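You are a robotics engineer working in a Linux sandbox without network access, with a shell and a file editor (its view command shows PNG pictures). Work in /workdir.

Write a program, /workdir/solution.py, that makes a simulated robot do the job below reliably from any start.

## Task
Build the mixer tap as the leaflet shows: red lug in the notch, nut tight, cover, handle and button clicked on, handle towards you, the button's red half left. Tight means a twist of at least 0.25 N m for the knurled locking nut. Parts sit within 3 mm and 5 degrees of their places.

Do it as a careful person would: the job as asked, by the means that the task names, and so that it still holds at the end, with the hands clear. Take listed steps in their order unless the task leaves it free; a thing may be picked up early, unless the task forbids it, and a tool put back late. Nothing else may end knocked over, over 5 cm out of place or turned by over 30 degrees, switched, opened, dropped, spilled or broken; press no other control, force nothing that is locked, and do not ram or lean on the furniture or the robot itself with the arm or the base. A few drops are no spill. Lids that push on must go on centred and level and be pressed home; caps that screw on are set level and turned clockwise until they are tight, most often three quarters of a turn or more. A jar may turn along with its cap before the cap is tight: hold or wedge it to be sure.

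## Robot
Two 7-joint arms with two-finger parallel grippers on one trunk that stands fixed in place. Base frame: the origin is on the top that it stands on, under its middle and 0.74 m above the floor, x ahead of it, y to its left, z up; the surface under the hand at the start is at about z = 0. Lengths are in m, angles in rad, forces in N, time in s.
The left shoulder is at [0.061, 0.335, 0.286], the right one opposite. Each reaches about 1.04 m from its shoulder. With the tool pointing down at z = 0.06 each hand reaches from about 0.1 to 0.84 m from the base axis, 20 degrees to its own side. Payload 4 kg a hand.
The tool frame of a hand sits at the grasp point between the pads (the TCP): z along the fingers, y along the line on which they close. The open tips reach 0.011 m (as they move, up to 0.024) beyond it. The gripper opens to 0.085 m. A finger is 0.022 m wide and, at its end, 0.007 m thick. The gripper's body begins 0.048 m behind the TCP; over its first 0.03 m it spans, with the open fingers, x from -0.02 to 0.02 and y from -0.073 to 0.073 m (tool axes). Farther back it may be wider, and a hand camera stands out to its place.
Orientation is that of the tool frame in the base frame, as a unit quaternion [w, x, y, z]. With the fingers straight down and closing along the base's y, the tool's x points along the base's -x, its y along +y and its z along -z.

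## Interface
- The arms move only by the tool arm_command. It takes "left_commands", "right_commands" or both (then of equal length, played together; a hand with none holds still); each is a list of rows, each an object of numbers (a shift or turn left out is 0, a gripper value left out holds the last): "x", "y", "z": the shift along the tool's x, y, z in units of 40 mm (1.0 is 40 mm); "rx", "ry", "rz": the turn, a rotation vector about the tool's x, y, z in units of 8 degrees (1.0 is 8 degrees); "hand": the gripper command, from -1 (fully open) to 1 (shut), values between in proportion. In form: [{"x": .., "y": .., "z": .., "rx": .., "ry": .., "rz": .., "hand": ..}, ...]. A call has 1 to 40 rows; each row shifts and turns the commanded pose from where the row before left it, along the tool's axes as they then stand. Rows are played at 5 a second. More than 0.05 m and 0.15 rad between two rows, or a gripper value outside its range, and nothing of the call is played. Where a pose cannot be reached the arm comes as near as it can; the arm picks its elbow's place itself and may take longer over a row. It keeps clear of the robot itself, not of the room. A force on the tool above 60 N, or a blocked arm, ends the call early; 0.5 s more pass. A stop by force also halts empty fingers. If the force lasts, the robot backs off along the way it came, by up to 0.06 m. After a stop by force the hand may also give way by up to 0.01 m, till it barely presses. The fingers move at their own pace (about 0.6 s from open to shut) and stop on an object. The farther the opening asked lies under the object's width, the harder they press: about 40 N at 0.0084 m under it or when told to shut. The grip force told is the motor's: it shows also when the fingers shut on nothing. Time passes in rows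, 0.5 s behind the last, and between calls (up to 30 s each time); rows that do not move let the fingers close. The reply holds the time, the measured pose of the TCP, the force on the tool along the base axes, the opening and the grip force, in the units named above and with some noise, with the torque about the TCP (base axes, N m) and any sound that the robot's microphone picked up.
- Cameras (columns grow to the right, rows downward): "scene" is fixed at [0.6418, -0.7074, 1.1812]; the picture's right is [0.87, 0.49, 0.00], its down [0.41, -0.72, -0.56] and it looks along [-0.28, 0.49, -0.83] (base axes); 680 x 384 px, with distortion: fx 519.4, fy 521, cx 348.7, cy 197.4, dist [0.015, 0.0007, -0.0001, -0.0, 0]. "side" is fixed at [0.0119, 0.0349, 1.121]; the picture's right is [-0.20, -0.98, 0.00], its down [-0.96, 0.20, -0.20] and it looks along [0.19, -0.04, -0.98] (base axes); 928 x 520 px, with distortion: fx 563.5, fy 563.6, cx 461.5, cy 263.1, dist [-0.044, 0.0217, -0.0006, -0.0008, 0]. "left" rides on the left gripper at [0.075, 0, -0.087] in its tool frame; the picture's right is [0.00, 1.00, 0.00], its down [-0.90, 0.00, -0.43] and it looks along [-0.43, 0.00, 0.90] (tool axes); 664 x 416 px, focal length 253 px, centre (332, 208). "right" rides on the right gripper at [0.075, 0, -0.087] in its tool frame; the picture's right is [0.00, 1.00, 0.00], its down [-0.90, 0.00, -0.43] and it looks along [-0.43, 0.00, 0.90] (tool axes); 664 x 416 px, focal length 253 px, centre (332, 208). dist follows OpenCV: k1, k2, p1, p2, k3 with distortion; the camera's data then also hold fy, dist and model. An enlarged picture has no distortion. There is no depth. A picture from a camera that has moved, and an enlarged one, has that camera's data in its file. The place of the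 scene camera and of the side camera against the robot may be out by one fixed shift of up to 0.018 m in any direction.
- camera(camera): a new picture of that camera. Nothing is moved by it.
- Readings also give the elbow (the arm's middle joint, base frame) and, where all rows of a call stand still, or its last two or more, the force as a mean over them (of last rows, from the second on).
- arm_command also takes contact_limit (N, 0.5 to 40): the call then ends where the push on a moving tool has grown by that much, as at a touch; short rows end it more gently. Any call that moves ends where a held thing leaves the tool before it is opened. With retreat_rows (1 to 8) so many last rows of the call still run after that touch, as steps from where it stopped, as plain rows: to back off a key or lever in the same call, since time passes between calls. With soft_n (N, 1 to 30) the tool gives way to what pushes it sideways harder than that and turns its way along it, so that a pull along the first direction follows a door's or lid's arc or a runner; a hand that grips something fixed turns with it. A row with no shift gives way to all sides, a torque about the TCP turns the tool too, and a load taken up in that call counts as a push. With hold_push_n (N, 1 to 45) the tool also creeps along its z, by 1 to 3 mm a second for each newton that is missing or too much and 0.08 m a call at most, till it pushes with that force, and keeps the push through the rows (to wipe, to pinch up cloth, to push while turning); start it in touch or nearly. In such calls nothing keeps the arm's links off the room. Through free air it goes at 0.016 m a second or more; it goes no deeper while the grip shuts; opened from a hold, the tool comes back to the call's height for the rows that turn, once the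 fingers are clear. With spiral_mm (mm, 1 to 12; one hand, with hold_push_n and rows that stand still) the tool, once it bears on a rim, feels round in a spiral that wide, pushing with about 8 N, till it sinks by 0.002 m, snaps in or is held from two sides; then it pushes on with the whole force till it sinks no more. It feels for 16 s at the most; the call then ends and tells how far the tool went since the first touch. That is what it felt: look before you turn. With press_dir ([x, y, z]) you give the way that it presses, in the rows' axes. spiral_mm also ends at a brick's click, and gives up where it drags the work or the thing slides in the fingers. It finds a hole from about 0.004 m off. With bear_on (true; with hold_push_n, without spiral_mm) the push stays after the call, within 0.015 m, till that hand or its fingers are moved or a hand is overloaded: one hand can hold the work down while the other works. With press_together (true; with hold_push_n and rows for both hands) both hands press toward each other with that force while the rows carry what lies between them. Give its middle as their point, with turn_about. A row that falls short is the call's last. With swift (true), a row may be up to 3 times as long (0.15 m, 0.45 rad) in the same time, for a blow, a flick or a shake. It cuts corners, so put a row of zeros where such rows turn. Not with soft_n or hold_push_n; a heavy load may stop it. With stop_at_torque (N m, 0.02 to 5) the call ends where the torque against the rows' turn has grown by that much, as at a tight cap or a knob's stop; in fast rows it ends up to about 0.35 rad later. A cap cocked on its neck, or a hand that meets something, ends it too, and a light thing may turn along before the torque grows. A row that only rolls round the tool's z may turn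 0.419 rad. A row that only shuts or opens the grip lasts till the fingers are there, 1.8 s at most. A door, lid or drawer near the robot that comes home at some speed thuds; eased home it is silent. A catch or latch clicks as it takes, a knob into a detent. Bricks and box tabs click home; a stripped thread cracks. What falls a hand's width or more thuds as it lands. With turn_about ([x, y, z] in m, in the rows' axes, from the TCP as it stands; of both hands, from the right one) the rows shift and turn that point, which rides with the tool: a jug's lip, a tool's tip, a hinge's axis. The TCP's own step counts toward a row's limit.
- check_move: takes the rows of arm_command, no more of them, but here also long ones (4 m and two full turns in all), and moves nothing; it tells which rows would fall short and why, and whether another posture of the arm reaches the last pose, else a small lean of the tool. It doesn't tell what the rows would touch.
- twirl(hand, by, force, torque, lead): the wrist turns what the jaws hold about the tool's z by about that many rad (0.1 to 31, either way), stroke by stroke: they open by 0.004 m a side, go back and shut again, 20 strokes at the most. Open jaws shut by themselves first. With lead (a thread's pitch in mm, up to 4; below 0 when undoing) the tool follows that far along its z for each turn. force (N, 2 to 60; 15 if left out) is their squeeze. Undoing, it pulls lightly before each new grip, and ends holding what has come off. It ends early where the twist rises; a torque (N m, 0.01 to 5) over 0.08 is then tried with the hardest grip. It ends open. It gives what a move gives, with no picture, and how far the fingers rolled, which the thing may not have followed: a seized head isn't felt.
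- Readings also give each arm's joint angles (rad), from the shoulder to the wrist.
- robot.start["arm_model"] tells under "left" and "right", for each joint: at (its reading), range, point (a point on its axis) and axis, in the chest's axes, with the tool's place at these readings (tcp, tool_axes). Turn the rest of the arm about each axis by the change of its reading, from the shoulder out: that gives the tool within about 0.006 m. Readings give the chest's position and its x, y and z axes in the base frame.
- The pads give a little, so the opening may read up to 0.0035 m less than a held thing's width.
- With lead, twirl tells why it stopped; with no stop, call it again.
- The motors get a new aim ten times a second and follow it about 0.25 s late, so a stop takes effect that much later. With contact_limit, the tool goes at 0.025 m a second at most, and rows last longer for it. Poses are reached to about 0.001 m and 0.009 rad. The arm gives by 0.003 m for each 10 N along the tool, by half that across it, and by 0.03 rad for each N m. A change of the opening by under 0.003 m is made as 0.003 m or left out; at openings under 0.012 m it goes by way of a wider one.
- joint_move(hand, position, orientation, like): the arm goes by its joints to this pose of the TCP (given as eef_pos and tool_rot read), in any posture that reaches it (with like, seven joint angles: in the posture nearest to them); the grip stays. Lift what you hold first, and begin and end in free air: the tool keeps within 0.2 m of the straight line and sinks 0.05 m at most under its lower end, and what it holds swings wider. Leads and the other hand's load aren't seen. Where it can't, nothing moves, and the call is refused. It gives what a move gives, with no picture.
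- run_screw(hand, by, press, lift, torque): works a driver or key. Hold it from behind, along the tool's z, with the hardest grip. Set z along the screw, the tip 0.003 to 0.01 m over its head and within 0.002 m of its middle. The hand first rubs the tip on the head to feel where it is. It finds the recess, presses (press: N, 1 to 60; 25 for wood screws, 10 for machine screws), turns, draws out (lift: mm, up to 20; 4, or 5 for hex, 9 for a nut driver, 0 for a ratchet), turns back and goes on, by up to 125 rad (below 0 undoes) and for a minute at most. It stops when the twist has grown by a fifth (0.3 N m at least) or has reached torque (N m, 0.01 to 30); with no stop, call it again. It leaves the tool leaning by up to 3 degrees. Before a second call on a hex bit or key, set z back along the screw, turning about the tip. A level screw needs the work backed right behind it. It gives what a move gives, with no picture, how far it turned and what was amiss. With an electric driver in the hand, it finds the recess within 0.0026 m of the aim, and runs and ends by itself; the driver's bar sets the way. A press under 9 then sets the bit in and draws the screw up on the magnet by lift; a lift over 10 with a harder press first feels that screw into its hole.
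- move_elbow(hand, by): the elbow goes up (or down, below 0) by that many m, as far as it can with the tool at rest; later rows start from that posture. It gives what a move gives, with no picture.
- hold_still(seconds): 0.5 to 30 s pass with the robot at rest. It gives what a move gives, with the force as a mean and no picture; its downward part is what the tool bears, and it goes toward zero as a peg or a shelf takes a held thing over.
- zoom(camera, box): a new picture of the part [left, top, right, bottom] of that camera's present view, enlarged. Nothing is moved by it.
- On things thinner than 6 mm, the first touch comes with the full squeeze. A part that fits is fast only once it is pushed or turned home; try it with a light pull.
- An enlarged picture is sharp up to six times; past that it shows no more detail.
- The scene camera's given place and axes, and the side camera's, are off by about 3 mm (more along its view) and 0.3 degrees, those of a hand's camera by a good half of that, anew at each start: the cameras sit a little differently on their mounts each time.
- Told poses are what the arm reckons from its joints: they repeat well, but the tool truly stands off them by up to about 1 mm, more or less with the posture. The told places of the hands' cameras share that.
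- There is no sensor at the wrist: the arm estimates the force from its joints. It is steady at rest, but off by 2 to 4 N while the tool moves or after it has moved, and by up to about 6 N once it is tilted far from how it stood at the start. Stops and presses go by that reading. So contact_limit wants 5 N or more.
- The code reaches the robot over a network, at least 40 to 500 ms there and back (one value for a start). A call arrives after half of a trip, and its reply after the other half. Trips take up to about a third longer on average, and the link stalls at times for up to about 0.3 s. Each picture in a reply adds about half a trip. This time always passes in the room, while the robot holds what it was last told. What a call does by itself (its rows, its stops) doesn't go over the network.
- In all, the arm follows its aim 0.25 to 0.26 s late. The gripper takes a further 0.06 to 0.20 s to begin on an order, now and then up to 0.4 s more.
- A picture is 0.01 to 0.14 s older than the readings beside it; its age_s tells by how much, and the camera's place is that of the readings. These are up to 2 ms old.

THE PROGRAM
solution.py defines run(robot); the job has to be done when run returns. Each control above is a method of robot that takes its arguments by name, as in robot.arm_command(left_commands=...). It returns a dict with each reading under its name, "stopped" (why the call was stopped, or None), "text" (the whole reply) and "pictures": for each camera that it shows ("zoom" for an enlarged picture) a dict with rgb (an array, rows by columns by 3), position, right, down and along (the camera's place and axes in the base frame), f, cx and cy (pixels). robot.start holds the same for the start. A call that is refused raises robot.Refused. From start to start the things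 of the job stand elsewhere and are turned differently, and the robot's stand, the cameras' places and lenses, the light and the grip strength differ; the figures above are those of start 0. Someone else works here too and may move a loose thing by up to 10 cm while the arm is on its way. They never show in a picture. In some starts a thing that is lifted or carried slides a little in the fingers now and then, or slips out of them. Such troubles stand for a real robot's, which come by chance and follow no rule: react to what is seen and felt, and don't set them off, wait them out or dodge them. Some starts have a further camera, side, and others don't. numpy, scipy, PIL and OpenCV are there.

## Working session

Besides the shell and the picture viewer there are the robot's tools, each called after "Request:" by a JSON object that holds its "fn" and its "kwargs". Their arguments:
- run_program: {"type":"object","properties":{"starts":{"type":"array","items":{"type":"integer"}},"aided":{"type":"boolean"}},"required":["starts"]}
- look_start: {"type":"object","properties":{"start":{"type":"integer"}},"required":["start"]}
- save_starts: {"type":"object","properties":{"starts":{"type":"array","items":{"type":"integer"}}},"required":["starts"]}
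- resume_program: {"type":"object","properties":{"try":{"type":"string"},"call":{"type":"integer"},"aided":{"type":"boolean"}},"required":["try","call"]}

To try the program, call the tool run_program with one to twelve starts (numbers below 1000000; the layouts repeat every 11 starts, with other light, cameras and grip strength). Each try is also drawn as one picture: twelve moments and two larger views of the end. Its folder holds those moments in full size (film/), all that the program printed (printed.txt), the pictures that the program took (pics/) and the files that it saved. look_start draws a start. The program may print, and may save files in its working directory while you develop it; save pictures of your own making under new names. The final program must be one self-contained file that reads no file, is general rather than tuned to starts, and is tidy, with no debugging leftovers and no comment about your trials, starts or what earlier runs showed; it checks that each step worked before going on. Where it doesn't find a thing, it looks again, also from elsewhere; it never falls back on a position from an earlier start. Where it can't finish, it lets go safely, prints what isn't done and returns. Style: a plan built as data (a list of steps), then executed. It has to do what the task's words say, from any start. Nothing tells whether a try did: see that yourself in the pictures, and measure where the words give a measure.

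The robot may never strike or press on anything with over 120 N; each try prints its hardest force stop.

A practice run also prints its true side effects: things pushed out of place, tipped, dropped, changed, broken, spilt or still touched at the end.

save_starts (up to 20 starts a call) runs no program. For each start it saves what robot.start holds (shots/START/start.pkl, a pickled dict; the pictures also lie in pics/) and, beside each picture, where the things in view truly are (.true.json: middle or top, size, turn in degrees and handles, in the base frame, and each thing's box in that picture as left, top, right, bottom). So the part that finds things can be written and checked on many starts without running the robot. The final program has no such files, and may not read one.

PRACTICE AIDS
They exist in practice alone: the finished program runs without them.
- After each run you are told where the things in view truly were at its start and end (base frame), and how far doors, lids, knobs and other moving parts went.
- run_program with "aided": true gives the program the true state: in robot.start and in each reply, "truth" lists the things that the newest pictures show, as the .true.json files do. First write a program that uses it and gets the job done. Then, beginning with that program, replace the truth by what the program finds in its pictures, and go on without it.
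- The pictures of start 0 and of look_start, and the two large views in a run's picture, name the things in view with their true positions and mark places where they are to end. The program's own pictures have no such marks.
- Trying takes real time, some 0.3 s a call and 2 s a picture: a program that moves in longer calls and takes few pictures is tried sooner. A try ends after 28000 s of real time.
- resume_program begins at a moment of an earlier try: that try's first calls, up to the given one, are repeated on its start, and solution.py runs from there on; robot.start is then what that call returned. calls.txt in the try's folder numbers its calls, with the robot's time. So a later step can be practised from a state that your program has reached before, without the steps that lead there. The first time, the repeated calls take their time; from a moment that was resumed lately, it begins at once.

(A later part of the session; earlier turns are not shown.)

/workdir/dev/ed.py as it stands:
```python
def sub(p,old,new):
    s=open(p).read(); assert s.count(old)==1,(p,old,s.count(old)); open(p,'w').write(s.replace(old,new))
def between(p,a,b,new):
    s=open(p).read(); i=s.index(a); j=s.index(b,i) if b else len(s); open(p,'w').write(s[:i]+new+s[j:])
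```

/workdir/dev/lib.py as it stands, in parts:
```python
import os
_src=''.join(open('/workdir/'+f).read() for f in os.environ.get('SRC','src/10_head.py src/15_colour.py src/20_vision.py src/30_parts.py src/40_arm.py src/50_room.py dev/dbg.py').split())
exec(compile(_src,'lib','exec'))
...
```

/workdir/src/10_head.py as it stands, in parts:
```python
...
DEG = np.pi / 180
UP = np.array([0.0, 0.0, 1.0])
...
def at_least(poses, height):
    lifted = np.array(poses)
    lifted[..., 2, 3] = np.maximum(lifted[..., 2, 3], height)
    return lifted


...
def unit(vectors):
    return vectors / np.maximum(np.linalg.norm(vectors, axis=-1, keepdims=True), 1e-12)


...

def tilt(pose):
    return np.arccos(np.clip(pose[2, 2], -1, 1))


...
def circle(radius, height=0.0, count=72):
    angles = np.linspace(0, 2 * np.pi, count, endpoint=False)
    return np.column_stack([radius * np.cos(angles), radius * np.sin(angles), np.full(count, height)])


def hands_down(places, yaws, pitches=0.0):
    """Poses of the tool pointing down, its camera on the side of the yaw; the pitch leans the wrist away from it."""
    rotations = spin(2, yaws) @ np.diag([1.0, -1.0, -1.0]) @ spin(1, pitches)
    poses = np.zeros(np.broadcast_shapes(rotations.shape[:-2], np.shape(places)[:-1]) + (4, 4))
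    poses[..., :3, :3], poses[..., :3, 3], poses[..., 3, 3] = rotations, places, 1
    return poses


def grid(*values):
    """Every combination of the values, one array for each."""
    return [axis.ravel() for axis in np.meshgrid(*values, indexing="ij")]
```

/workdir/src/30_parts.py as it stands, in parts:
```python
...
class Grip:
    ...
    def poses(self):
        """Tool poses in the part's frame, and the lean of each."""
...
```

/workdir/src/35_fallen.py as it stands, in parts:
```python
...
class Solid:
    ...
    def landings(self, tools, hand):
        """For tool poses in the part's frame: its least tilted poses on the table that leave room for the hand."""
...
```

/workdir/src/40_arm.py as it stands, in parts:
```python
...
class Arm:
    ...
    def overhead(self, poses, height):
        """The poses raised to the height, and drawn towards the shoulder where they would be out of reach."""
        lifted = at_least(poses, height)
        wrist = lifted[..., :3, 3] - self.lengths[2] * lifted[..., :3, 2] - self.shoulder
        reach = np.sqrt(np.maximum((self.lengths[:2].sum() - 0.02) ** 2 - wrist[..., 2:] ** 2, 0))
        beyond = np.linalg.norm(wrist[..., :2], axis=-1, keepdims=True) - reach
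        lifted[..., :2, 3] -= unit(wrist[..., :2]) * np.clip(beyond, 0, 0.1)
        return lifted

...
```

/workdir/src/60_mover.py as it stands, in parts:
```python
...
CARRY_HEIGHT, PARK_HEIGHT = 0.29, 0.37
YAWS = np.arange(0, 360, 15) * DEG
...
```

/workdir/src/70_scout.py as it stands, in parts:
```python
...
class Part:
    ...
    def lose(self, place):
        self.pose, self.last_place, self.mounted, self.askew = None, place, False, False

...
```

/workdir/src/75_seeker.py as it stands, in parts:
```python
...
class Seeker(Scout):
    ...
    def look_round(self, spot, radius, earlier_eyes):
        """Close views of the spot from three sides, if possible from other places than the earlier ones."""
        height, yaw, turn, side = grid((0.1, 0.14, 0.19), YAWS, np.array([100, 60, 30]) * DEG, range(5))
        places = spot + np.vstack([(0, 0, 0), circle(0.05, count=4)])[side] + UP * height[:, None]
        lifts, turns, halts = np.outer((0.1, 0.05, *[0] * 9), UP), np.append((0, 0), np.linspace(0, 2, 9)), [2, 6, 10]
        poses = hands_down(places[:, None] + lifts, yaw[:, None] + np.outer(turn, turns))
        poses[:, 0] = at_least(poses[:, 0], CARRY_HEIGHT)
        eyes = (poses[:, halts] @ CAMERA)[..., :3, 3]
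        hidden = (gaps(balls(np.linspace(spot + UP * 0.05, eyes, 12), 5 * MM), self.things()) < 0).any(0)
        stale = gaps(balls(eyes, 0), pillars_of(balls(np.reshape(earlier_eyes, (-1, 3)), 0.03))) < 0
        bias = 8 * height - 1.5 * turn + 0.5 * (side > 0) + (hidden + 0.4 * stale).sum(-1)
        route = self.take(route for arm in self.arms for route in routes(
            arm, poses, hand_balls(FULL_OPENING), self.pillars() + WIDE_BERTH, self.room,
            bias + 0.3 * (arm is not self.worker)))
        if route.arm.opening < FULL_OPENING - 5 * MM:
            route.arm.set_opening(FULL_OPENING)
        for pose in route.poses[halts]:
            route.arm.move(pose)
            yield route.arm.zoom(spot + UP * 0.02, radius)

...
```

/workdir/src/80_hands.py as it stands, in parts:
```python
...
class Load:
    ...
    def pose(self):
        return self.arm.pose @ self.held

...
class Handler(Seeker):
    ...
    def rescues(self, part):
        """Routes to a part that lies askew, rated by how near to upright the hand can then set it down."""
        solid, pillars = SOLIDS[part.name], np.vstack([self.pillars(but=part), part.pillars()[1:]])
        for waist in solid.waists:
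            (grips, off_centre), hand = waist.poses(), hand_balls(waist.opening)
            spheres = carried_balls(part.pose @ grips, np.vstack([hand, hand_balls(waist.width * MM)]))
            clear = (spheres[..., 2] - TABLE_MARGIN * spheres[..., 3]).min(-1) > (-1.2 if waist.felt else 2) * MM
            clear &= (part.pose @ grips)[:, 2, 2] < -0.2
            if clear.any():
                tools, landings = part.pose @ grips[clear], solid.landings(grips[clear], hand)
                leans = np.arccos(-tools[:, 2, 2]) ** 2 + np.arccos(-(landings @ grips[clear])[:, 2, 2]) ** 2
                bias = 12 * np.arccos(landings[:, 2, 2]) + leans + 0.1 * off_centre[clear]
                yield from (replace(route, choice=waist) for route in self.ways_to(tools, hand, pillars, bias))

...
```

```bash
cd /workdir; cat src/85_job.py src/90_plan.py src/35_fallen.py
```

```text
# ---------------------------------------------------------------- building the tap

TIGHT, THREAD_PITCH, THREAD_START = 0.45, 1.5, 114
CLICK_FORCE = 38


class Job(Handler):
    """The steps of the plan; each may be called again after a setback."""

    def offer(self, part):
        """Brings the part to just above where it meets the tap; returns its place there at height zero."""
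        if self.load is None:
            self.fetch(part)
        load, seat = self.load, part.seat
        load.offers += 1
        turns = [seat.turn * DEG] if seat.kind.marks else YAWS
        route = self.carry(self.ways_on(load.arm, part, load.held, turns))
        self.feel_hold()
        place = load.arm.tap @ turned(turns[route.choice])
        load.arm.move(raised(route.poses[1], 5 * MM), step=0.025)
        for _ in range(3):
            shift = self.look_at_load()
            load.arm.settle(load.tool(raised(place, (seat.meets + 5) * MM)))
            if shift < 2 * MM:
                break
        return place

    def lower(self, place, height, force, step=2 * MM):
        """Lowers the load to the height (mm) or till it meets this force; returns the height that it came to."""
        load = self.load
        load.arm.line(load.tool(raised(place, height * MM)), step=step, contact_limit=force)
        return (load.pose[2, 3] - place[2, 3]) / MM

    def enter(self, place, height, slack):
        """Lowers the load to within slack of the height (mm); where it bears on a rim, feels for the way in."""
        load = self.load
        if self.lower(place, height - 2, 7) > height + slack:
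            load.arm.feel_round(7)
            reached = load.pose[2, 3] - place[2, 3]
            if reached / MM > height + slack:
                raise Setback(f"the {load.part.name} doesn't go on")
            load.held = np.linalg.solve(load.arm.pose, raised(place, reached))

    def confirm(self, part, height=2.5, turn=3.5):
        """Checks that the part is within this height (mm) and turn (degrees) of its seat; looks twice if need be."""
        for from_elsewhere in False, True:
            excess, twisted = self.inspect(part, from_elsewhere)
            if excess < height and abs(twisted) < turn:
                return
        raise Misplaced(f"the {part.name} sits {excess:.0f} mm high and {twisted:.0f} degrees round")

    def press(self, part, force):
        """Presses the part down with the finger tips, from where it was last seen."""
        seat = part.seat
        face = seat.kind.height * MM
        highest = part.pose[2, 3] + face + seat.kind.radius * MM * tilt(part.pose)
        arm = self.stand_over(highest + 5 * MM, seat.press * MM)
        deepest = seat.home * MM + face + tip_reach(seat.press * MM) - 19 * MM
        arm.line(raised(arm.aim, max(deepest, LOWEST_TCP) - arm.aim[2, 3]), step=MM, contact_limit=force)

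    def turn_home(self, part):
        """Looks at a mounted part and turns it to its heading; returns by how much it stands above its seat."""
        excess, twisted = self.inspect(part)
        if abs(twisted) > 2:
            grips = part.seat.kind.steering or (part.seat.kind.grip,)
            ways = np.array([(grip.ahead, 0, grip.tips + 1, turn) for grip in grips for turn in grip.turns])
            grip, facing = grips[0], heading(part.pose)
            arm = self.stand_over(part.pose[2, 3], grip.opening, 0.01 * ways[:, 0], facing + ways[:, 3] * DEG,
                                  carried(turned(facing), ways[:, :3] * MM))
            arm.set_opening(grip.width * MM - 2 * MM)
            arm.line(arm.tap @ turned(-twisted * DEG) @ np.linalg.solve(arm.tap, arm.aim), step=8 * MM)
            arm.set_opening(grip.opening)
            self.confirm(part, height=np.inf)
        return excess

    def unhook(self, part):
        """Pushes the high side of a ring off the body's rim, with the backs of the fingers."""
        downhill = np.arctan2(part.pose[1, 2], part.pose[0, 2])
        arm = self.stand_over((BODY.height + 1) * MM, 0, yaws=downhill + np.array([90, -90]) * DEG)
        arm.set_opening(26 * MM)

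    def tamp(self, part):
        """Presses down a ring that hangs on the tube. Below the fingers' reach, the next ring takes it along."""
        allowed = max(3, LOWEST_TCP / MM - 14 - part.seat.home - part.kind.height)
        excess = self.turn_home(part)
        if part.pose[2, 3] + BODY.radius * MM * np.tan(tilt(part.pose)) > (BODY.height - 1.5) * MM:
            self.unhook(part)
            excess = self.turn_home(part)
        if excess > allowed:
            self.press(part, 15)
            self.confirm(part, allowed)

    def drop_on(self, part):
        """For the ring that is held by its wall, where a finger stops on the rim. Let go, it slides down."""
        if not part.mounted:
            place, arm = self.offer(part), self.load.arm
            self.lower(place, part.seat.meets - 3, 6, MM)
            arm.line(raised(arm.pose, 0.8 * MM))
            self.let_go(mounted=True)
        self.tamp(part)

    def slide_on(self, part):
        """Leads a ring down the body as far as the hand can go with it."""
        if not part.mounted:
            place, load, seat = self.offer(part), self.load, part.seat
            deepest = max(seat.home + (1.5 - load.tips if load.tips < -1 else -2),
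                          (LOWEST_TCP - load.tool(place)[2, 3]) / MM)
            self.enter(place, np.clip(deepest + 2, seat.meets - 7, seat.meets - 3.5), 2)
            if deepest < seat.meets - 12:
                self.lower(place, deepest, 12, 4 * MM)
            self.let_go(mounted=True)
        self.tamp(part)

    def clear_below(self, spout):
        """Puts aside the parts that would be out of reach under the mounted spout."""
        limb = carried_balls(spout.seat.on(self.tap), spout.kind.limb_balls)
        if self.load:
            self.set_down(limb)
        self.find_parts()
        for part in self.loose():
            if part is not spout and np.linalg.norm(limb[:, :2] - part.pose[:2, 3], axis=1).min() < 0.065:
                self.fetch(part)
                self.set_down(limb)

    def key_in(self, part):
        """For the cartridge: where its lug lands on the rim, it is tried a little to either side."""
        if not part.mounted:
            place, seat = self.offer(part), part.seat
            self.enter(place, seat.meets - 10, 3)
            for turn in (0, 4, -4, 8, -8):
                way_in = place @ turned(turn * DEG)
                self.load.arm.move(self.load.tool(raised(way_in, (seat.home + 12) * MM)), step=4 * MM)
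                if self.lower(way_in, seat.home - 3, 8) < seat.home + 3.5:
                    break
            else:
                raise Setback("the lug doesn't find the notch")
            self.let_go(mounted=True)
        self.confirm(part, turn=20)

    def screw_on(self, part):
        """Sets the nut level on the thread and turns it till it takes the torque."""
        if not part.mounted:
            self.enter(self.offer(part), THREAD_START - 2, 5)
            self.let_go(mounted=True)
        excess, _ = self.inspect(part)
        arm = self.stand_over((part.seat.home + excess + NUT.grip.tips) * MM, NUT.grip.opening)
        stopped = arm.twirl(45, THREAD_PITCH, TIGHT)
        self.confirm(part, height=1.8)
        if "torque asked" not in (stopped or ""):
            raise Setback(f"the nut isn't tight: {stopped or 'it keeps turning'}")

    def click_on(self, part):
        """Sets the part on, turns it to its heading and presses it till it is heard and seen to be home."""
        seat, clicks = part.seat, sum(arm.clicks for arm in self.arms)
        if not part.mounted:
            self.enter(self.offer(part), seat.home, 4.5)
            self.let_go(mounted=True)
        self.turn_home(part)
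        self.press(part, CLICK_FORCE)
        part.clicked |= sum(arm.clicks for arm in self.arms) > clicks
        self.confirm(part)
        if not part.clicked:
            raise Setback(f"the {part.name} didn't click")

    def straighten(self, spout):
        """The spout swivels: the nut may take it along, and a touch may turn it."""
        spout.covered = True
        self.turn_home(spout)

    def withdraw(self):
        if self.load:
            self.set_down()
        for arm in self.arms:
            self.rise(arm)


# ---------------------------------------------------------------- the plan

@dataclass(frozen=True)
class Step:
    goal: str
    action: object
    seat: Seat = None


SPOUT_SEAT = Seat(SPOUT, 118, 51.5)
PLAN = [
    Step("tap body found", Job.survey),
    Step("tap body measured", Job.measure_body),
    Step("all parts found", Job.find_parts),
    Step("gasket on the body", Job.drop_on, Seat(GASKET, 118, 30)),
    Step("plinth ring on the gasket", Job.slide_on, Seat(PLINTH, 118, 34)),
    Step("lower slide ring on", Job.slide_on, Seat(SLIDE, 118, 47)),
    Step("room made for the spout", Job.clear_below, SPOUT_SEAT),
    Step("spout on", Job.slide_on, SPOUT_SEAT),
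    Step("upper slide ring on", Job.slide_on, Seat(SLIDE, 118, 101.5)),
    Step("cartridge in, its red lug in the notch", Job.key_in, Seat(CARTRIDGE, 118, 80)),
    Step("nut tight", Job.screw_on, Seat(NUT, 140, 108)),
    Step("spout towards the robot", Job.straighten, SPOUT_SEAT),
    Step("dome cover clicked on", Job.click_on, Seat(DOME, 135, 108, press=34)),
    Step("handle clicked on, towards the robot", Job.click_on, Seat(HANDLE, 152, 135.5, press=0)),
    Step("button clicked on, red half left", Job.click_on, Seat(BUTTON, 165, 157.3, -90, press=0)),
    Step("spout still towards the robot", Job.straighten, SPOUT_SEAT),
    Step("hands clear", Job.withdraw),
]
ATTEMPTS = 10


def achieve(job, step):
    """Tries the step till its checks pass; tells whether they did."""
    setback, part = None, job.parts.get(step.seat)
    for _ in range(ATTEMPTS):
        try:
            if setback:
                job.recover(setback, part)
            step.action(job, *[part] * bool(part))
            return True
        except (Setback, job.robot.Refused) as trouble:
            setback = trouble
            print(f"{step.goal}: {trouble}")
            if isinstance(trouble, Missing):
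                break
    return False


def run(robot):
    """Works through the plan; where a step fails for good, puts down what is held and tells what is left."""
    job = Job(robot, [step.seat for step in PLAN if step.seat])
    for index, step in enumerate(PLAN):
        if not achieve(job, step):
            left = PLAN[index:-1] if achieve(job, PLAN[-1]) else PLAN[index:]
            print("Not done: " + "; ".join(step.goal for step in left))
            return
    print("The tap is built.")
# ---------------------------------------------------------------- parts that fell

@dataclass(frozen=True)
class Waist(Grip):
    """A grip from any side, with the pads on the part at the height of tips."""
    leans: tuple = tuple(range(0, 181, 5))
    depths: tuple = (4, 8)              # by which the tips reach past that spot

    def poses(self):
        """Tool poses in the part's frame, and how far each has the part from the pads' best spot, in mm."""
        turns, leans, aside, depth = grid(np.array(self.turns) * DEG, np.unique(np.outer(self.leans, (-1, 1))) * DEG,
                                          (-7, 0, 7), self.depths)
        shifts = np.column_stack([aside, np.full(len(aside), self.offset), depth - tip_reach(self.width * MM) / MM])
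        tools = hands_down(UP * self.tips * MM, turns, leans)
        tools[:, :3, 3] += (tools[:, :3, :3] @ shifts[..., None])[..., 0] * MM
        return tools, np.hypot(aside, 8 - depth)


@dataclass(frozen=True)
class Solid:
    """How a part looks, and where it can be held, whichever way up it lies."""
    colour: object
    outline: Outline
    waists: tuple
    reversible: bool = False

    @cached_property
    def skin(self):
        """Points on the faces of the round body."""
        corners = np.array(self.outline.profile) * MM
        faces = zip(corners, np.roll(corners, -1, axis=0))
        rows = [np.linspace(start, end, int(np.linalg.norm(end - start) / (3.5 * MM)) + 2)[1:-1]
                for start, end in faces if start[0] or end[0]]
        return np.vstack([circle(*point, 24) for point in np.vstack(rows)])

    @cached_property
    def corners(self):
        return np.vstack([circle(*corner, 36) for corner in self.outline.profile] + list(self.outline.lines)) * MM

    def coloured(self, view, pose):
        """The share of the faces in sight that show the part's colour, or mirror the table or a lamp."""
        shown = self.skin[~self.outline.hides(self.skin, carried(np.linalg.inv(pose), view.eye)[0])]
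        return painted(view, ((lambda c: np.minimum(self.colour(c) + table(c) + glare(c), 1), shown / MM),), pose)

    def landings(self, tools, hand):
        """For tool poses in the part's frame: its least tilted poses on the table that leave room for the hand."""
        slopes = np.arange(0, 181, 3)[:, None] * DEG
        ups = np.cos(slopes) * UP + np.sin(slopes) * unit(-tools[:, None, :3, 2] * [1, 1, 0] + [1e-9, 0, 0])
        spheres = carried_balls(tools, hand)
        hand_low = (ups @ np.swapaxes(spheres[..., :3], 1, 2) - TABLE_MARGIN * hand[:, 3]).min(-1)
        part_low = (ups @ self.corners[::3].T).min(-1)
        first = np.arange(len(tools)), np.argmax(hand_low > part_low - 5 * MM, axis=1)
        rotations = Rotation.from_rotvec(unit(np.cross(ups[first], UP)) * slopes[first[1]]).as_matrix()
        lows = np.minimum(hand_low, part_low)[first]
        return np.array([frame(-UP * low, rotation) for low, rotation in zip(lows, rotations)])


def flat_ring(radius, height):
    return Outline.of_body((22.3, 0), (radius, 0), (radius, height),
                           (22.3, height), (21.05, height - 1.2), (21.05, 1.2))


SOLIDS = {
    GASKET.name: Solid(black, flat_ring(28, 4),
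                       (Waist(6.5, 2, leans=(0, 15, 30, 45), depths=(2, 5), offset=24.5, play=10, felt=True),), True),
    PLINTH.name: Solid(steel, Outline.of_body((22.3, 0), (29, 0), (29, 10.1), (26, 13), (21.1, 13), (21.1, 1.2)),
                       (Waist(58, 5),)),
    SLIDE.name: Solid(white, flat_ring(26, 4.5), (Waist(52, 2.5, depths=(2, 5), felt=True),), True),
    SPOUT.name: Solid(steel, Outline.of_body((22.3, 0), (26.2, 0), (26.2, 50), (21.2, 50), (21.2, 1.2),
                                             rods=SPOUT.outline.rods), (Waist(52, 25), Waist(52, 42))),
    CARTRIDGE.name: Solid(lambda c: blue(c) + white(c) + red(c),
                          Outline.of_body((0, 0), (16.5, 0), (16.5, 40), (12, 40), (12, 55),
                                          (5.3, 55.8), (5.3, 72), (0, 72)),
                          (Waist(33, 24, leans=tuple(range(0, 136, 5))), Waist(24, 49, leans=tuple(range(0, 61, 5))))),
    NUT.name: Solid(yellow,
                    Outline.of_body((21.7, 0), (24.8, 0), (24.8, 14), (23.8, 15), (13, 15), (13, 12), (21, 12)),
                    (Waist(49.6, 7),)),
    DOME.name: Solid(steel, Outline.of_body((26.9, 0), (28.8, 0), (28.8, 18), (26.5, 20.5), (13.4, 24.5), (13.4, 15.5),
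                                            (25.5, 15.5), (25.5, 1.4)), (Waist(57.6, 8),)),
    HANDLE.name: Solid(steel,
                       Outline.of_body((0, 0), (19.8, 0), (19.8, 20.5), (4, 22), (4, 27.5), (0, 27.5),
                                       lines=LEVER + mirrored((26, 7, 14.3), (87, 7, 27.6)) + rectangle(4.7, 4.7, 0)),
                       (Waist(40, 10),)),
    BUTTON.name: Solid(lambda c: black(c) + red(c) + blue(c),
                       Outline.of_body((5.6, 0), (10, 0), (10, 9.5), (8.3, 11.5),
                                       (0, 11.5), (0, 8), (4.5, 8), (4.5, 1)),
                       (Waist(20, 4, felt=True),)),
}
SPOT_REACH = 28 * MM
LOOSE_FIT = (3 * MM, 3 * MM, 3 * MM, 0.15, 0.15, 0.15)
SMALL_SHIFTS = np.stack(np.meshgrid(*[np.linspace(-0.25, 0.25, 21)] * 3), axis=-1).reshape(21, -1, 3)
EVERY_WAY_UP = [frame(rotation=spin(2, turn) @ spin(1, slope)) for slope in np.arange(0, 181, 15) * DEG
                for turn in np.linspace(0, 2 * np.pi, max(1, round(24 * np.sin(slope))), endpoint=False)]


def vote(views, outline, guess, pivot, shifts, tube):
    """The guess, moved by the shift for which the views show most of its edges, and its score."""
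    score = 0
    for view in views:
        _, pixels, normals, count = view.trace(outline, guess, tube)
        moves = view.project(pivot + shifts) - view.project(pivot)
        span = int(np.abs(moves).max()) + 2
        score = score + view.sample(view.agreement(pixels, normals, span), moves + span) - 0.15 * count
    return score.max(), frame(shifts.reshape(-1, 3)[score.argmax()]) @ guess


def rough_poses(views, solid, spot, levels, tube):
    """Poses of the round body near the spot, the likeliest first, with its lowest point near one of the levels."""
    hub = Outline.of_body(*solid.outline.profile)
    step = np.linalg.norm(spot - views[0].eye) / views[0].f
    across = np.arange(-SPOT_REACH, SPOT_REACH, step)
    shifts = np.stack(np.meshgrid(across, across, np.arange(-5 * MM, 6 * MM, max(2 * step, 2 * MM))), axis=-1)
    votes = []
    for way_up, level in product(EVERY_WAY_UP, levels):
        centred = way_up @ frame(-solid.skin.mean(0))
        pivot = np.append(spot[:2], level + 2 * MM - carried(centred, solid.skin)[:, 2].min())
        if centred[2, 2] > -0.01 or not solid.reversible:
            votes.append(vote(views, hub, frame(pivot) @ centred, pivot, shifts.reshape(len(across), -1, 3), tube))
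    distinct = []
    for _, pose in sorted(votes, key=itemgetter(0), reverse=True):
        if all(pose[:3, 2] @ other[:3, 2] < 0.92 or apart(pose, other)[0] > 10 * step for other in distinct):
            distinct.append(pose)
            yield refine(views, hub, pose, LOOSE_FIT, tube)[0]


def tumbled(views, kind, spot, levels, tube, pillars):
    """Fits a part that lies any way up near the spot, above the table and outside the pillars."""
    solid, size = SOLIDS[kind.name], np.hypot(kind.radius, kind.height / 2) * MM
    coarse, finer = ([view.shrunk(min(1, pixels / size * np.linalg.norm(spot - view.eye) / view.f)) for view in views]
                     for pixels in (26, 52))
    limb, middle = replace(solid.outline, circles=solid.outline.circles[:1]), solid.skin.mean(0)

    def rated(guess):
        """The merit of the best fit near the guess, its pose, and the share of its edges that are seen."""
        guess = vote(finer, solid.outline, guess, carried(guess, middle)[0], SMALL_SHIFTS * size, tube)[1]
        guess = refine(finer, solid.outline, guess, LOOSE_FIT, tube)[0]
        fit, quality = refine(views, solid.outline, guess, LOOSE_FIT, tube)
        traces = [view.trace(solid.outline, fit, tube) for view in views]
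        met, count = quality * sum(len(trace[0]) for trace in traces), max(sum(trace[3] for trace in traces), 120)
        inside = gaps(balls(carried(fit, solid.skin), 0), pillars) < -2 * MM
        sunk = max(-carried(fit, solid.corners)[:, 2].min(), 0)
        colour = np.mean([solid.coloured(view, fit) for view in views])
        met *= ramp(inside.mean(), 0.35, 0.2) * ramp(sunk, 0.6 * size, 0.12 * size) * ramp(colour, 0.3, 0.5)
        return met - 0.2 * count, raised(fit, sunk), met / count

    fits = []
    for pose in islice(rough_poses(coarse, solid, spot, levels, tube), 32 if kind.limb else 12):
        if kind.limb:
            pose = max((vote(coarse, limb, pose @ turned(angle), pose[:3, 3], np.zeros((1, 1, 3)), tube)
                        for angle in np.arange(0, 360, 3) * DEG), key=itemgetter(0))[1]
        fits.append(rated(refine(coarse, solid.outline, pose, LOOSE_FIT, tube)[0]))
    nudges = [frame(middle) @ turned(angle * DEG, axis) @ frame(-middle) for axis in range(3) for angle in (-5, 5)]
    for count in (6, 3, 1):
        fits = [max([fit] + [rated(fit[1] @ nudge) for nudge in nudges], key=itemgetter(0))
                for fit in sorted(fits, key=itemgetter(0))[-count:]]
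    return fits[0][1:]
```

```bash
cd /workdir; cp -r src src_bak_ctx9; cat dev/ed.py dev/off.py dev/h4.py dev/h5.py; cat dev/hooks.py; cat dev/fumble.py
```

```text
def sub(p,old,new):
    s=open(p).read(); assert s.count(old)==1,(p,old,s.count(old)); open(p,'w').write(s.replace(old,new))
def between(p,a,b,new):
    s=open(p).read(); i=s.index(a); j=s.index(b,i) if b else len(s); open(p,'w').write(s[:i]+new+s[j:])
import os,glob,gzip
os.environ['SRC']=' '.join(sorted(f[9:] for f in glob.glob('/workdir/src/[1-9]*.py')))+' dev/dbg.py'
exec(open('/workdir/dev/lib.py').read())
class Fake:
    Refused=Exception
def load_job(run,i):
    st=pickle.load(gzip.open(f'/workdir/runs/{run}/state{i}.pkl','rb'))
    r=Fake();r.start=pickle.load(open('/workdir/shots/0/start.pkl','rb'));r.start.update(st['start'])
    job=Job(r,[s.seat for s in PLAN if s.seat]);job.tap=st['tap']
    for p,(k,*x) in zip(job.parts.values(),st['parts']): p.kind=KINDS[k];p.pose,p.last_place,p.mounted,p.clicked=x[:4]
    for a,x in zip(job.arms,st['arms']): a.mount,a.tap,a.gain=x
    job.room.free,job.room.known=st['room'];job.note_fixtures();job.woodwork=st.get('woodwork',job.woodwork)
    return job
exec(open('/workdir/dev/off.py').read())
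job=load_job('063_start76',3)
P=list(job.parts.values());g=P[0];c=[p for p in P if p.kind is CARTRIDGE][0]
g.kind=GASKET;g.pose=frame((0.047,0.407,0))
def show_routes(name):
    for what,f in(('grasps',job.grasps),('rescues',job.rescues)):
        rs=sorted(f(g),key=lambda r:r.cost)
        print(name,what,len(rs),[(r.arm.name[0],round(r.cost,1),round(heading(r.poses[2])/DEG),round(np.arccos(-r.poses[2][2,2])/DEG)) for r in rs[:4]])
show_routes('as is')
c.pose=None;c.lose(np.zeros(3));show_routes('no cartridge')
job.take=lambda ch:print('look routes',len(list(ch))) or 1/0
g.pose=None
try: list(job.look_round(np.array([0.047,0.407,0]),0.07,[]))
except ZeroDivisionError: pass
exec(open('/workdir/dev/off.py').read())
job=load_job('063_start76',3)
P=list(job.parts.values())
for p in P: p.lose(np.zeros(3))
job.woodwork=job.woodwork[-1:];job.tap[:2,3]=(0.255,-0.1)
for a in job.arms: a.tap=job.tap
job.note_fixtures()
job.room.free[:,(job.room.cells[...,0]>-0.12)&(job.room.cells[...,0]<0.5)&(abs(job.room.cells[...,1])<0.7)]=True;job.room.leave_out(job.pillars())
def can(p,xy):
    p.kind=p.seat.kind;p.pose=frame((*xy,0))
    r='G' if any(True for _ in job.grasps(p)) else 'r' if any(True for _ in job.rescues(p)) else '.'
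    p.pose=None;return r
def look(xy):
    n=[0];job.take=lambda ch:n.__setitem__(0,any(True for _ in ch)) or 1/0
    try: list(job.look_round(np.array([*xy,0]),0.07,[]))
    except ZeroDivisionError: return 'L' if n[0] else '-'
sel=[P[i] for i in eval(sys.argv[1])]
print([p.name for p in sel])
for name,c,radii,az in(('shoulder',(0.061,0.335),(75,90,110,135),range(-135,136,45)),('mast',(0,0),(80,100,125),range(-90,91,45))):
    print(name,list(az))
    for r in radii:
        print(r,' '.join(''.join(can(p,xy) for p in sel)+look(xy) for a in az for xy in [np.array(c)+r*MM*np.array([np.cos(a*DEG),np.sin(a*DEG)])]),flush=True)

# ---- development hooks
import functools, os
_N=[0];_JOB=[None];_TRUTH={};_CALLS=[0]
import builtins
def _log(*a):
    with open('log.txt','a') as f: builtins.print(*a,file=f)
def print(*a): _log('!!',*a);builtins.print(*a,flush=True)
def _wrapfit(name):
    f=globals()[name]
    @functools.wraps(f)
    def g(view,kind,guess,*a,**k):
        r=f(view,kind,guess,*a,**k)
        if view.size[0]>1000: return r
        P,q=(r.pose,r.score) if isinstance(r,Sighting) else r
        _N[0]+=1;nm=f"f{_N[0]:03d}_{name}_{kind.name.split()[0]}"
        im=show(view,[(kind.outline,P)]);cv2.imwrite(nm+'.jpg',im,[1,90])
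        job=_JOB[0];arm=min(job.arms,key=lambda a:np.linalg.norm((a.pose@CAMERA)[:3,3]-view.eye))
        pickle.dump(dict(rgb=np.clip(view.rgb,0,255).astype(np.uint8),pose=view.pose,f=view.f,centre=view.centre,kind=KINDS.index(kind),guess=guess,args=a,fit=P,q=q,tool=arm.pose,opening=arm.opening),open(nm+'.pkl','wb'))
        _log(f"    {nm} q {q:.2f} {ps(P)} | d {np.round((P[:3,3]-guess[:3,3])*1000,1)} {apart(P,guess)[1]/DEG:.1f}deg")
        return r
    globals()[name]=g
for _n in ('lying','sighted','gripped','seated','swivelled'): _wrapfit(_n)
class _Rb:
    def __init__(s,r): s._r=r
    def __getattr__(s,k):
        f=getattr(s._r,k)
        if not callable(f) or k=='Refused': return f
        def g(**a):
            _CALLS[0]+=1
            try: r=f(**a)
            except s._r.Refused as e:
                _log('    REFUSED',k,e);raise
            if k=='check_move' and 'short' in r['text'] and len(list(a.values())[0])>1: _log('    CHECK',r['text'][:200])
            if k in('arm_command','joint_move','twirl','hold_still'):
                n=a.get('hand') or ('left' if 'left_commands' in a else 'right')
                ex=" ".join(l for l in r["text"].split("\n") if not l.startswith(("left_","right_","time_s","chest","left joints","right joints"))).strip().replace("the force on the tool changed by as much as was asked; the commanded pose now lies on the row's line, as far along as the tool got","TOUCH")
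                o={x:y for x,y in a.items() if x not in('left_commands','right_commands','hand','position','orientation','like')}
                rows=a.get(n+'_commands',[]);hand=[round(x['hand'],2) for x in rows if 'hand' in x]
                if VERBOSE or r['stopped'] or 'sound' in ex or o:
                    _log(f"   #{_CALLS[0]} t{r['time_s']:.0f} {n[0]} {k[:5]}{len(rows)} {o or ''}{hand or ''} p{np.round(np.array(r[n+'_eef_pos'])*1000,1)} F{np.round(r[n+'_force'],1)} w{r[n+'_gripper_width']*1000:.1f} {ex[:300]}")
            return r
        return g
VERBOSE=True
def _wrapm(cls,name,post=None):
    f=getattr(cls,name)
    @functools.wraps(f)
    def g(self,*a,**k):
        r=f(self,*a,**k)
        post(self,r,*a)
        return r
    setattr(cls,name,g)
def _desc(T):
    z=T[:3,2];return f"yaw {heading(T)/DEG:.0f} lean {np.arccos(-z[2])/DEG:.0f}"
_wrapm(Mover,'take',lambda s,r,*a:_log(f"  take {r.arm.name} cost {r.cost:.2f} {_desc(r.poses[-1])} swivel {r.joints[0][2]:.2f}"))
_wrapm(Scout,'calibrate',lambda s,r,arm:_log('  calib',arm.name,np.round(arm.mount*1000,1),ps(arm.tap)))
_wrapm(Job,'lower',lambda s,r,*a:_log(f'  lower to {a[1]:.1f} -> {r:.1f}'))
_wrapm(Scout,'survey',lambda s,r,*a:_log('  search:',ps(s.tap),'\n'+'\n'.join(f"      {p.kind.name} {p.kind.rise} {ps(p.pose) if p.pose is not None else None}" for p in s.loose())))
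def _still(arm,part):
    view = arm.zoom(carried(part.pose, part.kind.top)[0], (part.kind.radius + 22) * MM)
    ol=SOLIDS[part.name].outline if part.askew else part.kind.outline
    P,q=refine([view], ol, part.pose, (MM, MM, MM, 0.01, 0.01, 0.01))
    _N[0]+=1;nm=f"f{_N[0]:03d}_still_{part.name.split()[0]}";cv2.imwrite(nm+'.jpg',show(view,[(ol,P)]),[1,85])
    _log(f"    {nm} q {q:.2f} d {np.round((P[:3,3]-part.pose[:3,3])*1000,1)}");return q>0.25
Scout.still_there=staticmethod(_still)
_achieve=achieve
_wrapm(Scout,'inspect',lambda s,r,p,*a:_log(f'  inspect {p.name} {r[0]:.1f} mm {r[1]:.1f} deg'))
_wrapm(Handler,'carry',lambda s,r,*a:_log(f'  carried, tcp z {s.load.arm.aim[2,3]:.3f} {_desc(r.poses[-1])}'))
_tumbled=tumbled
def tumbled(views,kind,spot,levels,tube,pillars):
    t0=time.time();P,q=_tumbled(views,kind,spot,levels,tube,pillars);_N[0]+=1;nm=f"f{_N[0]:03d}_tumbled_{kind.name.split()[0]}"
    cv2.imwrite(nm+'.jpg',np.hstack([show(v,[] if P is None else [(SOLIDS[kind.name].outline,P,tube)])[:,100:-100] for v in views]),[1,85])
    pickle.dump(dict(views=[(np.clip(v.rgb,0,255).astype(np.uint8),v.pose,v.f,v.centre) for v in views],args=(KINDS.index(kind),spot,levels,tube,pillars),fit=P,q=q),open(nm+'.pkl','wb'))
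    _log(f"    {nm} q {q:.2f} spot {np.round(spot*1000)} "+('' if P is None else f"xyz {np.round(P[:3,3]*1000)} tilt {tilt(P)/DEG:.0f}")+f" {time.time()-t0:.0f}s");return P,q
_wrapm(Seeker,'odd_spots',lambda s,r,v,p:(_log('  odd spots',np.round(np.reshape(r,(-1,3))[:,:2]*1000).tolist()),cv2.imwrite(f'mosaic{_CALLS[0]}.jpg',show(v,[]))))
_wrapm(Seeker,'examine',lambda s,r,p,spot,eyes:_log(f'  examine {r.score:.2f}','askew' if r.askew else ''))
_wrapm(Seeker,'supported',lambda s,r,*a:_log('  supported',r))
_set_down=Handler.set_down
def _sd(self,*a):
    l=self.load;_log(f"  set down at tilt {tilt(SOLIDS[l.part.name].landings(np.linalg.inv(l.held)[None],hand_balls(l.grip.opening))[0])/DEG:.0f} from {tilt(l.pose)/DEG:.0f}");_set_down(self,*a)
Handler.set_down=_sd
def _state(job):
    return dict(woodwork=job.woodwork,brackets=job.brackets,tap=job.tap,parts=[(KINDS.index(p.kind),p.pose,p.last_place,p.mounted,p.clicked) for p in job.parts.values()],
        arms=[(a.mount,a.tap,a.gain) for a in job.arms],worker=job.arms.index(job.worker),room=(job.room.free,job.room.known),start={k:job.robot.start[k] for k in('arm_model','pictures')})
def achieve(job,step):
    _JOB[0]=job;i=PLAN.index(step)
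    if RESUME and i<RESUME[1]: return True
    if RESUME and i==RESUME[1]:
        st=_ST[0];job.tap=st['tap'];job.worker=job.arms[st['worker']]
        for p,(k,*r) in zip(job.parts.values(),st['parts']): p.kind=KINDS[k];p.pose,p.last_place,p.mounted,p.clicked=r
        for a,x in zip(job.arms,st['arms']): a.mount,a.tap,a.gain=x
        job.room.free,job.room.known=st['room'];job.note_fixtures();job.woodwork=st.get('woodwork',job.woodwork)
    if RESUME and i==RESUME[1]: TWEAK(job)
    import gzip;pickle.dump(_state(job),gzip.open(f'state{i}.pkl','wb',1))
    _log(f"=== {i} {step.goal} (call {_CALLS[0]}, t {job.arms[0].readings['time_s']:.0f}, real {time.time()-_T0:.0f})")
    if STOP is not None and i>=STOP: return True
    return _achieve(job,step)
_run=run;_ST=[None];_T0=time.time()
RESUME=None;STOP=None;TWEAK=lambda job:None
def run(robot):
    if RESUME:
        import gzip;_ST[0]=pickle.load(gzip.open(f'/workdir/{RESUME[0]}/state{RESUME[1]}.pkl','rb'));robot.start.update(_ST[0]['start'])
    _run(_Rb(robot))
START=int(os.getcwd().rsplit('start',1)[-1]) if 'start' in os.getcwd() else 0
LAYOUT={0:'033_start33',1:'031_start23',2:'031_start24',3:'033_start36',4:'033_start37',5:'033_start38',6:'033_start39',7:'027_start7',8:'027_start8',9:'027_start9',10:'031_start21'}
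def quick_survey(job):
    import gzip;st=pickle.load(gzip.open(f'/workdir/runs/{LAYOUT[START%11]}/state1.pkl','rb'));job.tap=st['tap']
    for p,(k,*r) in zip(job.parts.values(),st['parts']): p.kind=KINDS[k];p.pose,p.last_place,p.mounted,p.clicked=r
    job.room.free,job.room.known=st['room'];job.note_fixtures()
def quick(): PLAN[0]=Step('quick',quick_survey)
import random
random.seed(START*7+1);_play=Arm.play;_LEFT={}
CHANCE=0.5
def _fplay(self,rows,**o):
    job=_JOB[0];load=job.load
    if not(self.loaded and load and 'x' in rows[0]) or o: return _play(self,rows,**o)
    key=load.part.seat
    if key not in _LEFT: _LEFT[key]=random.randint(1,34) if random.random()<CHANCE else 10**9
    _LEFT[key]-=len(rows)
    if _LEFT[key]>0: return _play(self,rows,**o)
    k=max(0,len(rows)-1+_LEFT[key]);_LEFT[key]=10**9;rows=[dict(r) for r in rows[:k+3]]
    rows[k]['hand']=float(1-2*(load.grip.width+8)*MM/FULL_OPENING);self.loaded=False
    _play(self,rows);self.aim=self.pose;_play(self,[{'hand':float(np.clip(1-2*(load.grip.width*MM-SQUEEZE)/FULL_OPENING,-1,1))}]);self.loaded=True
    print('FUMBLE',load.part.name,np.round((load.pose-job.tap)[:3,3]*1000),'w',self.opening)
    if self.opening<max(load.grip.width*MM-SQUEEZE,0)+1.5*MM: raise Dropped('fumbled')
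    raise Setback('fumbled, still held')
Arm.play=_fplay
```

```bash
cd /workdir; cat src/30_parts.py | sed -n 1,175p
```

```text
# ---------------------------------------------------------------- the parts

REST_HEIGHT = 14        # of the wooden rest on which thin rings may lie


def ring(radius, height):
    return circle(radius, height, 24)


def bar(start, end):
    return np.linspace(start, end, 24)


def mirrored(start, end):
    """A line and its mirror image on the part's other side."""
    return (start, end), (np.multiply(start, (1, -1, 1)), np.multiply(end, (1, -1, 1)))


def rectangle(x, y, height):
    """The sides of a level rectangle, short of its corners."""
    return (*mirrored((-0.85 * x, y, height), (0.85 * x, y, height)),
            *(((end, -0.85 * y, height), (end, 0.85 * y, height)) for end in (x, -x)))


def sectors(middles, reach):
    return tuple(middle + turn for middle in middles for turn in range(-reach, reach + 1, 15))


@dataclass(frozen=True)
class Grip:
    """A way to hold a part; lengths are in mm, angles in degrees."""
    width: float
    tips: float                         # height of the fingers' lowest corner in the part's frame
    turns: tuple = tuple(range(0, 360, 15))
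    leans: tuple = (0, 8, 16, 24)       # of the hand about the line of closing, either way
    offset: float = 0                   # of the TCP from the part's axis, along the line of closing
    ahead: float = 0                    # of the TCP from the part's axis, along the part's x
    play: float = 16                    # how much wider the fingers come and go
    felt: bool = False                  # a thin part: the tips first touch what it lies on
    rolls: bool = False                 # the part may roll between the pads, and the hand's camera can see it
    outline: Outline = None             # what still shows truly, if the fingers hide edges or are mirrored in them

    @property
    def opening(self):
        return (self.width + self.play) * MM

    def poses(self):
        """Tool poses in the part's frame, and the lean of each."""
        turns, leans = grid(np.array(self.turns) * DEG, np.unique(np.outer(self.leans, (-1, 1))) * DEG)
        to_low_corner = 17 * np.sin(leans) * self.felt
        heights = self.tips + (11 - np.abs(to_low_corner)) * np.abs(np.sin(leans))
        return np.array([hands_down(np.array([self.ahead, 0, height]) * MM, turn, lean)
                         @ frame((aside * MM, self.offset * MM, -tip_reach(self.width * MM)))
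                         for turn, lean, aside, height in zip(turns, leans, to_low_corner, heights)]), leans


@dataclass(frozen=True, eq=False)
class Kind:
    """How one sort of part looks and is held when it lies in one way; lengths are in mm and in its own frame."""
    name: str
    radius: float
    height: float
    outline: Outline
    paints: tuple                       # colour tests, each with the points at which it holds
    grip: Grip = None
    steering: tuple = ()                # grips for turning it on the tap, if that isn't done by the usual one
    marks: tuple = ()                   # paints that tell which way the part is turned
    limb: tuple = ()                    # balls that cover what stands out from the round body
    rise: float = 0                     # of its origin above the table
    tip: float = 0                      # degrees by which its x dips
    ground: tuple = ()                  # paints of what it lies on
    sure: float = 0.4                   # the share of its edges that tells it from the parts under it

    @property
    def top(self):
        return np.array([0, 0, self.outline.circles[0][1] * MM])

    @property
    def stance(self):
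        return frame(UP * self.rise * MM, spin(1, self.tip * DEG))

    @property
    def limb_balls(self):
        return np.reshape(self.limb, (-1, 4)) * MM


def on_rest(kind, grip):
    """The thin ring as it lies on the rest's two rails, its x along them."""
    beside = np.vstack([bar((-32, y, -REST_HEIGHT), (32, y, -REST_HEIGHT)) for y in (-30, 30)])
    grip = replace(grip, turns=sectors((0, 180), 15))
    return replace(kind, rise=REST_HEIGHT, grip=grip, ground=((wood, ring(8, 0)), (no_wood, beside)))


RAILS = Outline(lines=tuple(line for y in (11, 16) for line in mirrored((-45, y, 0), (45, y, 0))))
BLOCK = Outline(lines=rectangle(54.5, 74.5, 30))
BODY = Kind("tap body", 20.6, 118,
            Outline(((19.45, 118, ALL), (18.1, 118, ALL), (17.1, 117, ALL), (20.45, 116.4, ALL), (20.6, 106, NEAR))),
            ((brass, ring(18.8, 118)), (brass, ring(9, 118))))
GASKET = Kind("gasket", 28, 4, Outline(((28, 4, ALL), (22.3, 4, ALL), (21.05, 2.8, ALL), (28, 0, NEAR))),
              ((black, ring(25, 4)),), Grip(6.5, 0, leans=(24, 30), offset=24.5, play=10, felt=True),
              ground=((no_wood, ring(8, 4)),))
PLINTH = Kind("plinth ring", 29, 13, Outline(((26, 13, ALL), (21.1, 13, ALL), (29, 10.1, ALL))),
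              ((steel, ring(23.5, 13)),), Grip(58, 1.2), ground=((no_wood, ring(8, 13)),), sure=0.6)
SLIDE = Kind("slide ring", 26, 4.5, Outline(((26, 4.5, ALL), (22.3, 4.5, ALL), (21.05, 3.3, ALL), (26, 0, NEAR))),
             ((white, ring(24, 4.5)),), Grip(52, 0, felt=True), ground=((no_wood, ring(8, 4)),), sure=0.62)
SPOUT = Kind("spout", 26, 50, Outline(((26.2, 50, ALL), (21.2, 50, ALL)), rods=((8.5, (37, 0, 27), (130, 0, 54.5)),)),
             ((steel, ring(23.5, 50)),), Grip(52, 37, sectors((90, 270), 15), leans=(0, 10, 20)),
             steering=tuple(Grip(21, 5 + 0.3 * ahead, (0, 180), ahead=ahead) for ahead in (85, 100, 110, 120, 135)),
             marks=((steel, bar((45, 0, 33), (130, 0, 57))),),
             limb=(*np.linspace((40, 0, 28, 10), (160, 0, 63, 10), 8), (169, 0, 56, 10), (169, 0, 41, 10)),
             rise=0.5, tip=1)
BARREL = Outline(((12, 54.6, NEAR), (10.8, 55.8, NEAR), (16.5, 40, NEAR), (12, 40, NEAR)),
                 ((16.5, (0, 0, 3), (0, 0, 39)), (12, (0, 0, 41), (0, 0, 54))))
CARTRIDGE = Kind("cartridge", 16.5, 72,
                 Outline(((12, 55, ALL), *BARREL.circles[2:]), BARREL.rods, rectangle(4.45, 4.45, 71.2)),
                 ((white, ring(9, 56)), (blue, ring(14.5, 40))),
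                 Grip(9, 57, (0, 90, 180, 270), leans=(0, 12, 24, 36), outline=BARREL),
                 marks=((red, bar((18.2, -3.5, 40), (18.2, 3.5, 40))),))
NUT = Kind("nut", 24.8, 15, Outline(((23.8, 15, ALL), (13, 15, ALL), (24.8, 14, ALL))),
           ((brass, ring(18.5, 15)),), Grip(49.6, 2.5, leans=(0, 10, 20, 30)))
DOME = Kind("dome cover", 28.8, 24.5, Outline(((26.5, 20.5, ALL), (13.4, 24.5, ALL))),
            ((steel, ring(19, 23.5)),), Grip(57.6, 2.5))
LEVER = mirrored((25, 7.15, 18.7), (80, 7.15, 30.7))
HANDLE = Kind("handle", 20, 28, Outline(((19.5, 20.5, ALL), (4, 27.1, ALL)), lines=LEVER),
              ((steel, ring(12, 22)), (white, ring(1.5, 28))),
              Grip(40, 3.5, sectors((0, 180), 30), leans=(0, 10, 20, 30), rolls=True,
                   outline=Outline(((4, 27.1, ALL), (4, 22, NEAR), (19.1, 21.1, FAR), (20, 0.7, NEAR)),
                                   ((4, (0, 0, 22), (0, 0, 27)),), LEVER)),
              marks=((steel, bar((28, 0, 20), (82, 0, 32))),),
              limb=tuple(np.linspace((28, 0, 16, 8), (82, 0, 28, 8), 5)))
BUTTON = Kind("button", 10, 11.5,
              Outline(((8.3, 11.5, ALL), (10, 9.5, ALL), (10, 0, NEAR)), lines=(((0, -7, 11.5), (0, 7, 11.5)),)),
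              ((lambda c: red(c) + blue(c), ring(5, 11.5)),), Grip(20, 1.5, rolls=True),
              marks=((red, bar((3, -6, 11.5), (3, 6, 11.5))), (blue, bar((-3, -6, 11.5), (-3, 6, 11.5)))))
KINDS = (BODY, GASKET, on_rest(GASKET, GASKET.grip), PLINTH, SLIDE, on_rest(SLIDE, Grip(52, -6)),
         SPOUT, replace(SPOUT, rise=5.4, tip=12.3), CARTRIDGE, NUT, DOME, HANDLE, BUTTON)


# ---------------------------------------------------------------- finding the parts in pictures

@dataclass
class Sighting:
    """A part as it was seen from eye."""
    kind: Kind
    pose: np.ndarray
    score: float
    eye: np.ndarray

    @property
    def top(self):
        return carried(self.pose, self.kind.top)[0]

    def miss(self, points):
        """By how much the line of sight misses the nearest of the points."""
        return np.linalg.norm(np.cross(points - self.eye, unit(self.top - self.eye)), axis=-1).min()


def painted(view, paints, poses):
    """How well the picture's colours agree with the paints, from 0 to 1, for a pose or an array of poses."""
    agreement = 1.0
    for test, points in paints:
        colours = view.colours(carried(poses, points * MM))
        shown = colours[..., 1] > 0
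        agreement = agreement * (test(colours) * shown).sum(-1) / np.maximum(shown.sum(-1), len(points) / 3)
    return agreement


def turns_of(view, kind, pose, paints):
    """The pose turned about the vertical in the ways that suit the paints; a mark out of sight faces away."""
    pivot, angles = carried(pose, kind.top)[0], np.arange(0, 360, 3) * DEG
    poses = np.array([frame(pivot) @ turned(angle) @ frame(-pivot) @ pose for angle in angles])
    agreement = painted(view, paints, poses)
    if agreement.max() < 0.15:
        agreement = poses[:, :2, 0] @ unit((pivot - view.eye)[:2])
    best = np.argsort(-agreement)[:90 if kind.limb else 30]
```

```bash
cd /workdir; python3 - <<'E'
exec(open('dev/ed.py').read())
sub('src/10_head.py','''def tilt(pose):
    return np.arccos(np.clip(pose[2, 2], -1, 1))
''','''def tilt(poses):
    return np.arccos(np.clip(poses[..., 2, 2], -1, 1))
''')
sub('src/80_hands.py','''                leans = np.arccos(-tools[:, 2, 2]) ** 2 + np.arccos(-(landings @ grips[clear])[:, 2, 2]) ** 2
                bias = 12 * np.arccos(landings[:, 2, 2]) + leans + 0.1 * off_centre[clear]
''','''                leans = tilt(-tools) ** 2 + tilt(-landings @ grips[clear]) ** 2
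                bias = 12 * tilt(landings) + leans + 0.1 * off_centre[clear]
''')
sub('dev/hooks.py','np.arccos(-z[2])','tilt(-T)')
sub('dev/h5.py','for p in P: p.lose(np.zeros(3))','for p in P: p.kind=p.seat.kind;p.lose(np.zeros(3))')
E
time python3 dev/h5.py "[0,2,6,9]"
```

```text
['gasket', 'slide ring', 'nut', 'button']
shoulder [-135, -90, -45, 0, 45, 90, 135]
75 GGGG- GGGG- GGGG- GGGG- .rrr- .rrr- .rrr-
90 GGGGL GGGGL GGGGL GGGGL GrGr- GrGrL .rGr-
110 GGGGL GGGGL GGGGL GGGGL GrGrL GrGrL GrGrL
135 GGGGL GGGGL GGGGL GGGGL GGGGL GGGGL GGGGL
mast [-90, -45, 0, 45, 90]
80 GGGGL GGGGL GGGGL GGGGL GGGGL
100 GGGGL GGGGL GGGGL GGGGL GGGGL
125 GGGGL GGGGL GGGGL GGGGL GGGGL
real	0m26.161s
user	0m26.006s
sys	0m0.308s
```

```bash
cd /workdir; python3 - <<'E'
exec(open('dev/ed.py').read())
sub('src/40_arm.py','''        """The poses raised to the height, and drawn towards the shoulder where they would be out of reach."""
        lifted = at_least(poses, height)
''','''        """The poses raised to the height, and moved aside where they would be at a shoulder or out of reach."""
        lifted = at_least(poses, height)
        for side in (1, -1):
            outward = lifted[..., :2, 3] - self.shoulder[:2] * (1, side)
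            lifted[..., :2, 3] += unit(outward) * np.maximum(0.13 - np.linalg.norm(outward, axis=-1, keepdims=True), 0)
''')
between('src/75_seeker.py','        height, yaw, turn, side = grid(','        eyes = (poses','''        asides = np.vstack([(0, 0, 0), circle(0.05, count=4), circle(0.1, count=6)])
        height, yaw, turn, side = grid((0.1, 0.14, 0.19), YAWS, np.array([100, 60, 30]) * DEG, range(len(asides)))
        places = spot + asides[side] + UP * height[:, None]
        lifts, turns, halts = np.outer((0.1, 0.05, *[0] * 9), UP), np.append((0, 0), np.linspace(0, 2, 9)), [2, 6, 10]
        poses = hands_down(places[:, None] + lifts, yaw[:, None] + np.outer(turn, turns))
        poses[:, 0] = self.worker.overhead(poses[:, 0], CARRY_HEIGHT)
''' .replace("        poses[:, 0] = self.worker.overhead(poses[:, 0], CARRY_HEIGHT)\n","        poses[:, 0] = at_least(poses[:, 0], CARRY_HEIGHT)\n"))
sub('src/75_seeker.py','0.5 * (side > 0)','10 * np.linalg.norm(asides[side], axis=1)')
E
time python3 dev/h5.py "[0,2,6,9]"; python3 dev/h4.py
```

```text
['gasket', 'slide ring', 'nut', 'button']
shoulder [-135, -90, -45, 0, 45, 90, 135]
75 GGGGL GGGGL GGGGL GGGGL .rrrL .rrrL .rrrL
90 GGGGL GGGGL GGGGL GGGGL GrGrL GrGrL .rGrL
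110 GGGGL GGGGL GGGGL GGGGL GrGrL GrGrL GrGrL
135 GGGGL GGGGL GGGGL GGGGL GGGGL GGGGL GGGGL
mast [-90, -45, 0, 45, 90]
80 GGGGL GGGGL GGGGL GGGGL GGGGL
100 GGGGL GGGGL GGGGL GGGGL GGGGL
125 GGGGL GGGGL GGGGL GGGGL GGGGL
as is grasps 0 []
as is rescues 0 []
no cartridge grasps 0 []
no cartridge rescues 0 []
look routes 85
real	0m46.024s
user	0m45.370s
sys	0m0.788s
```

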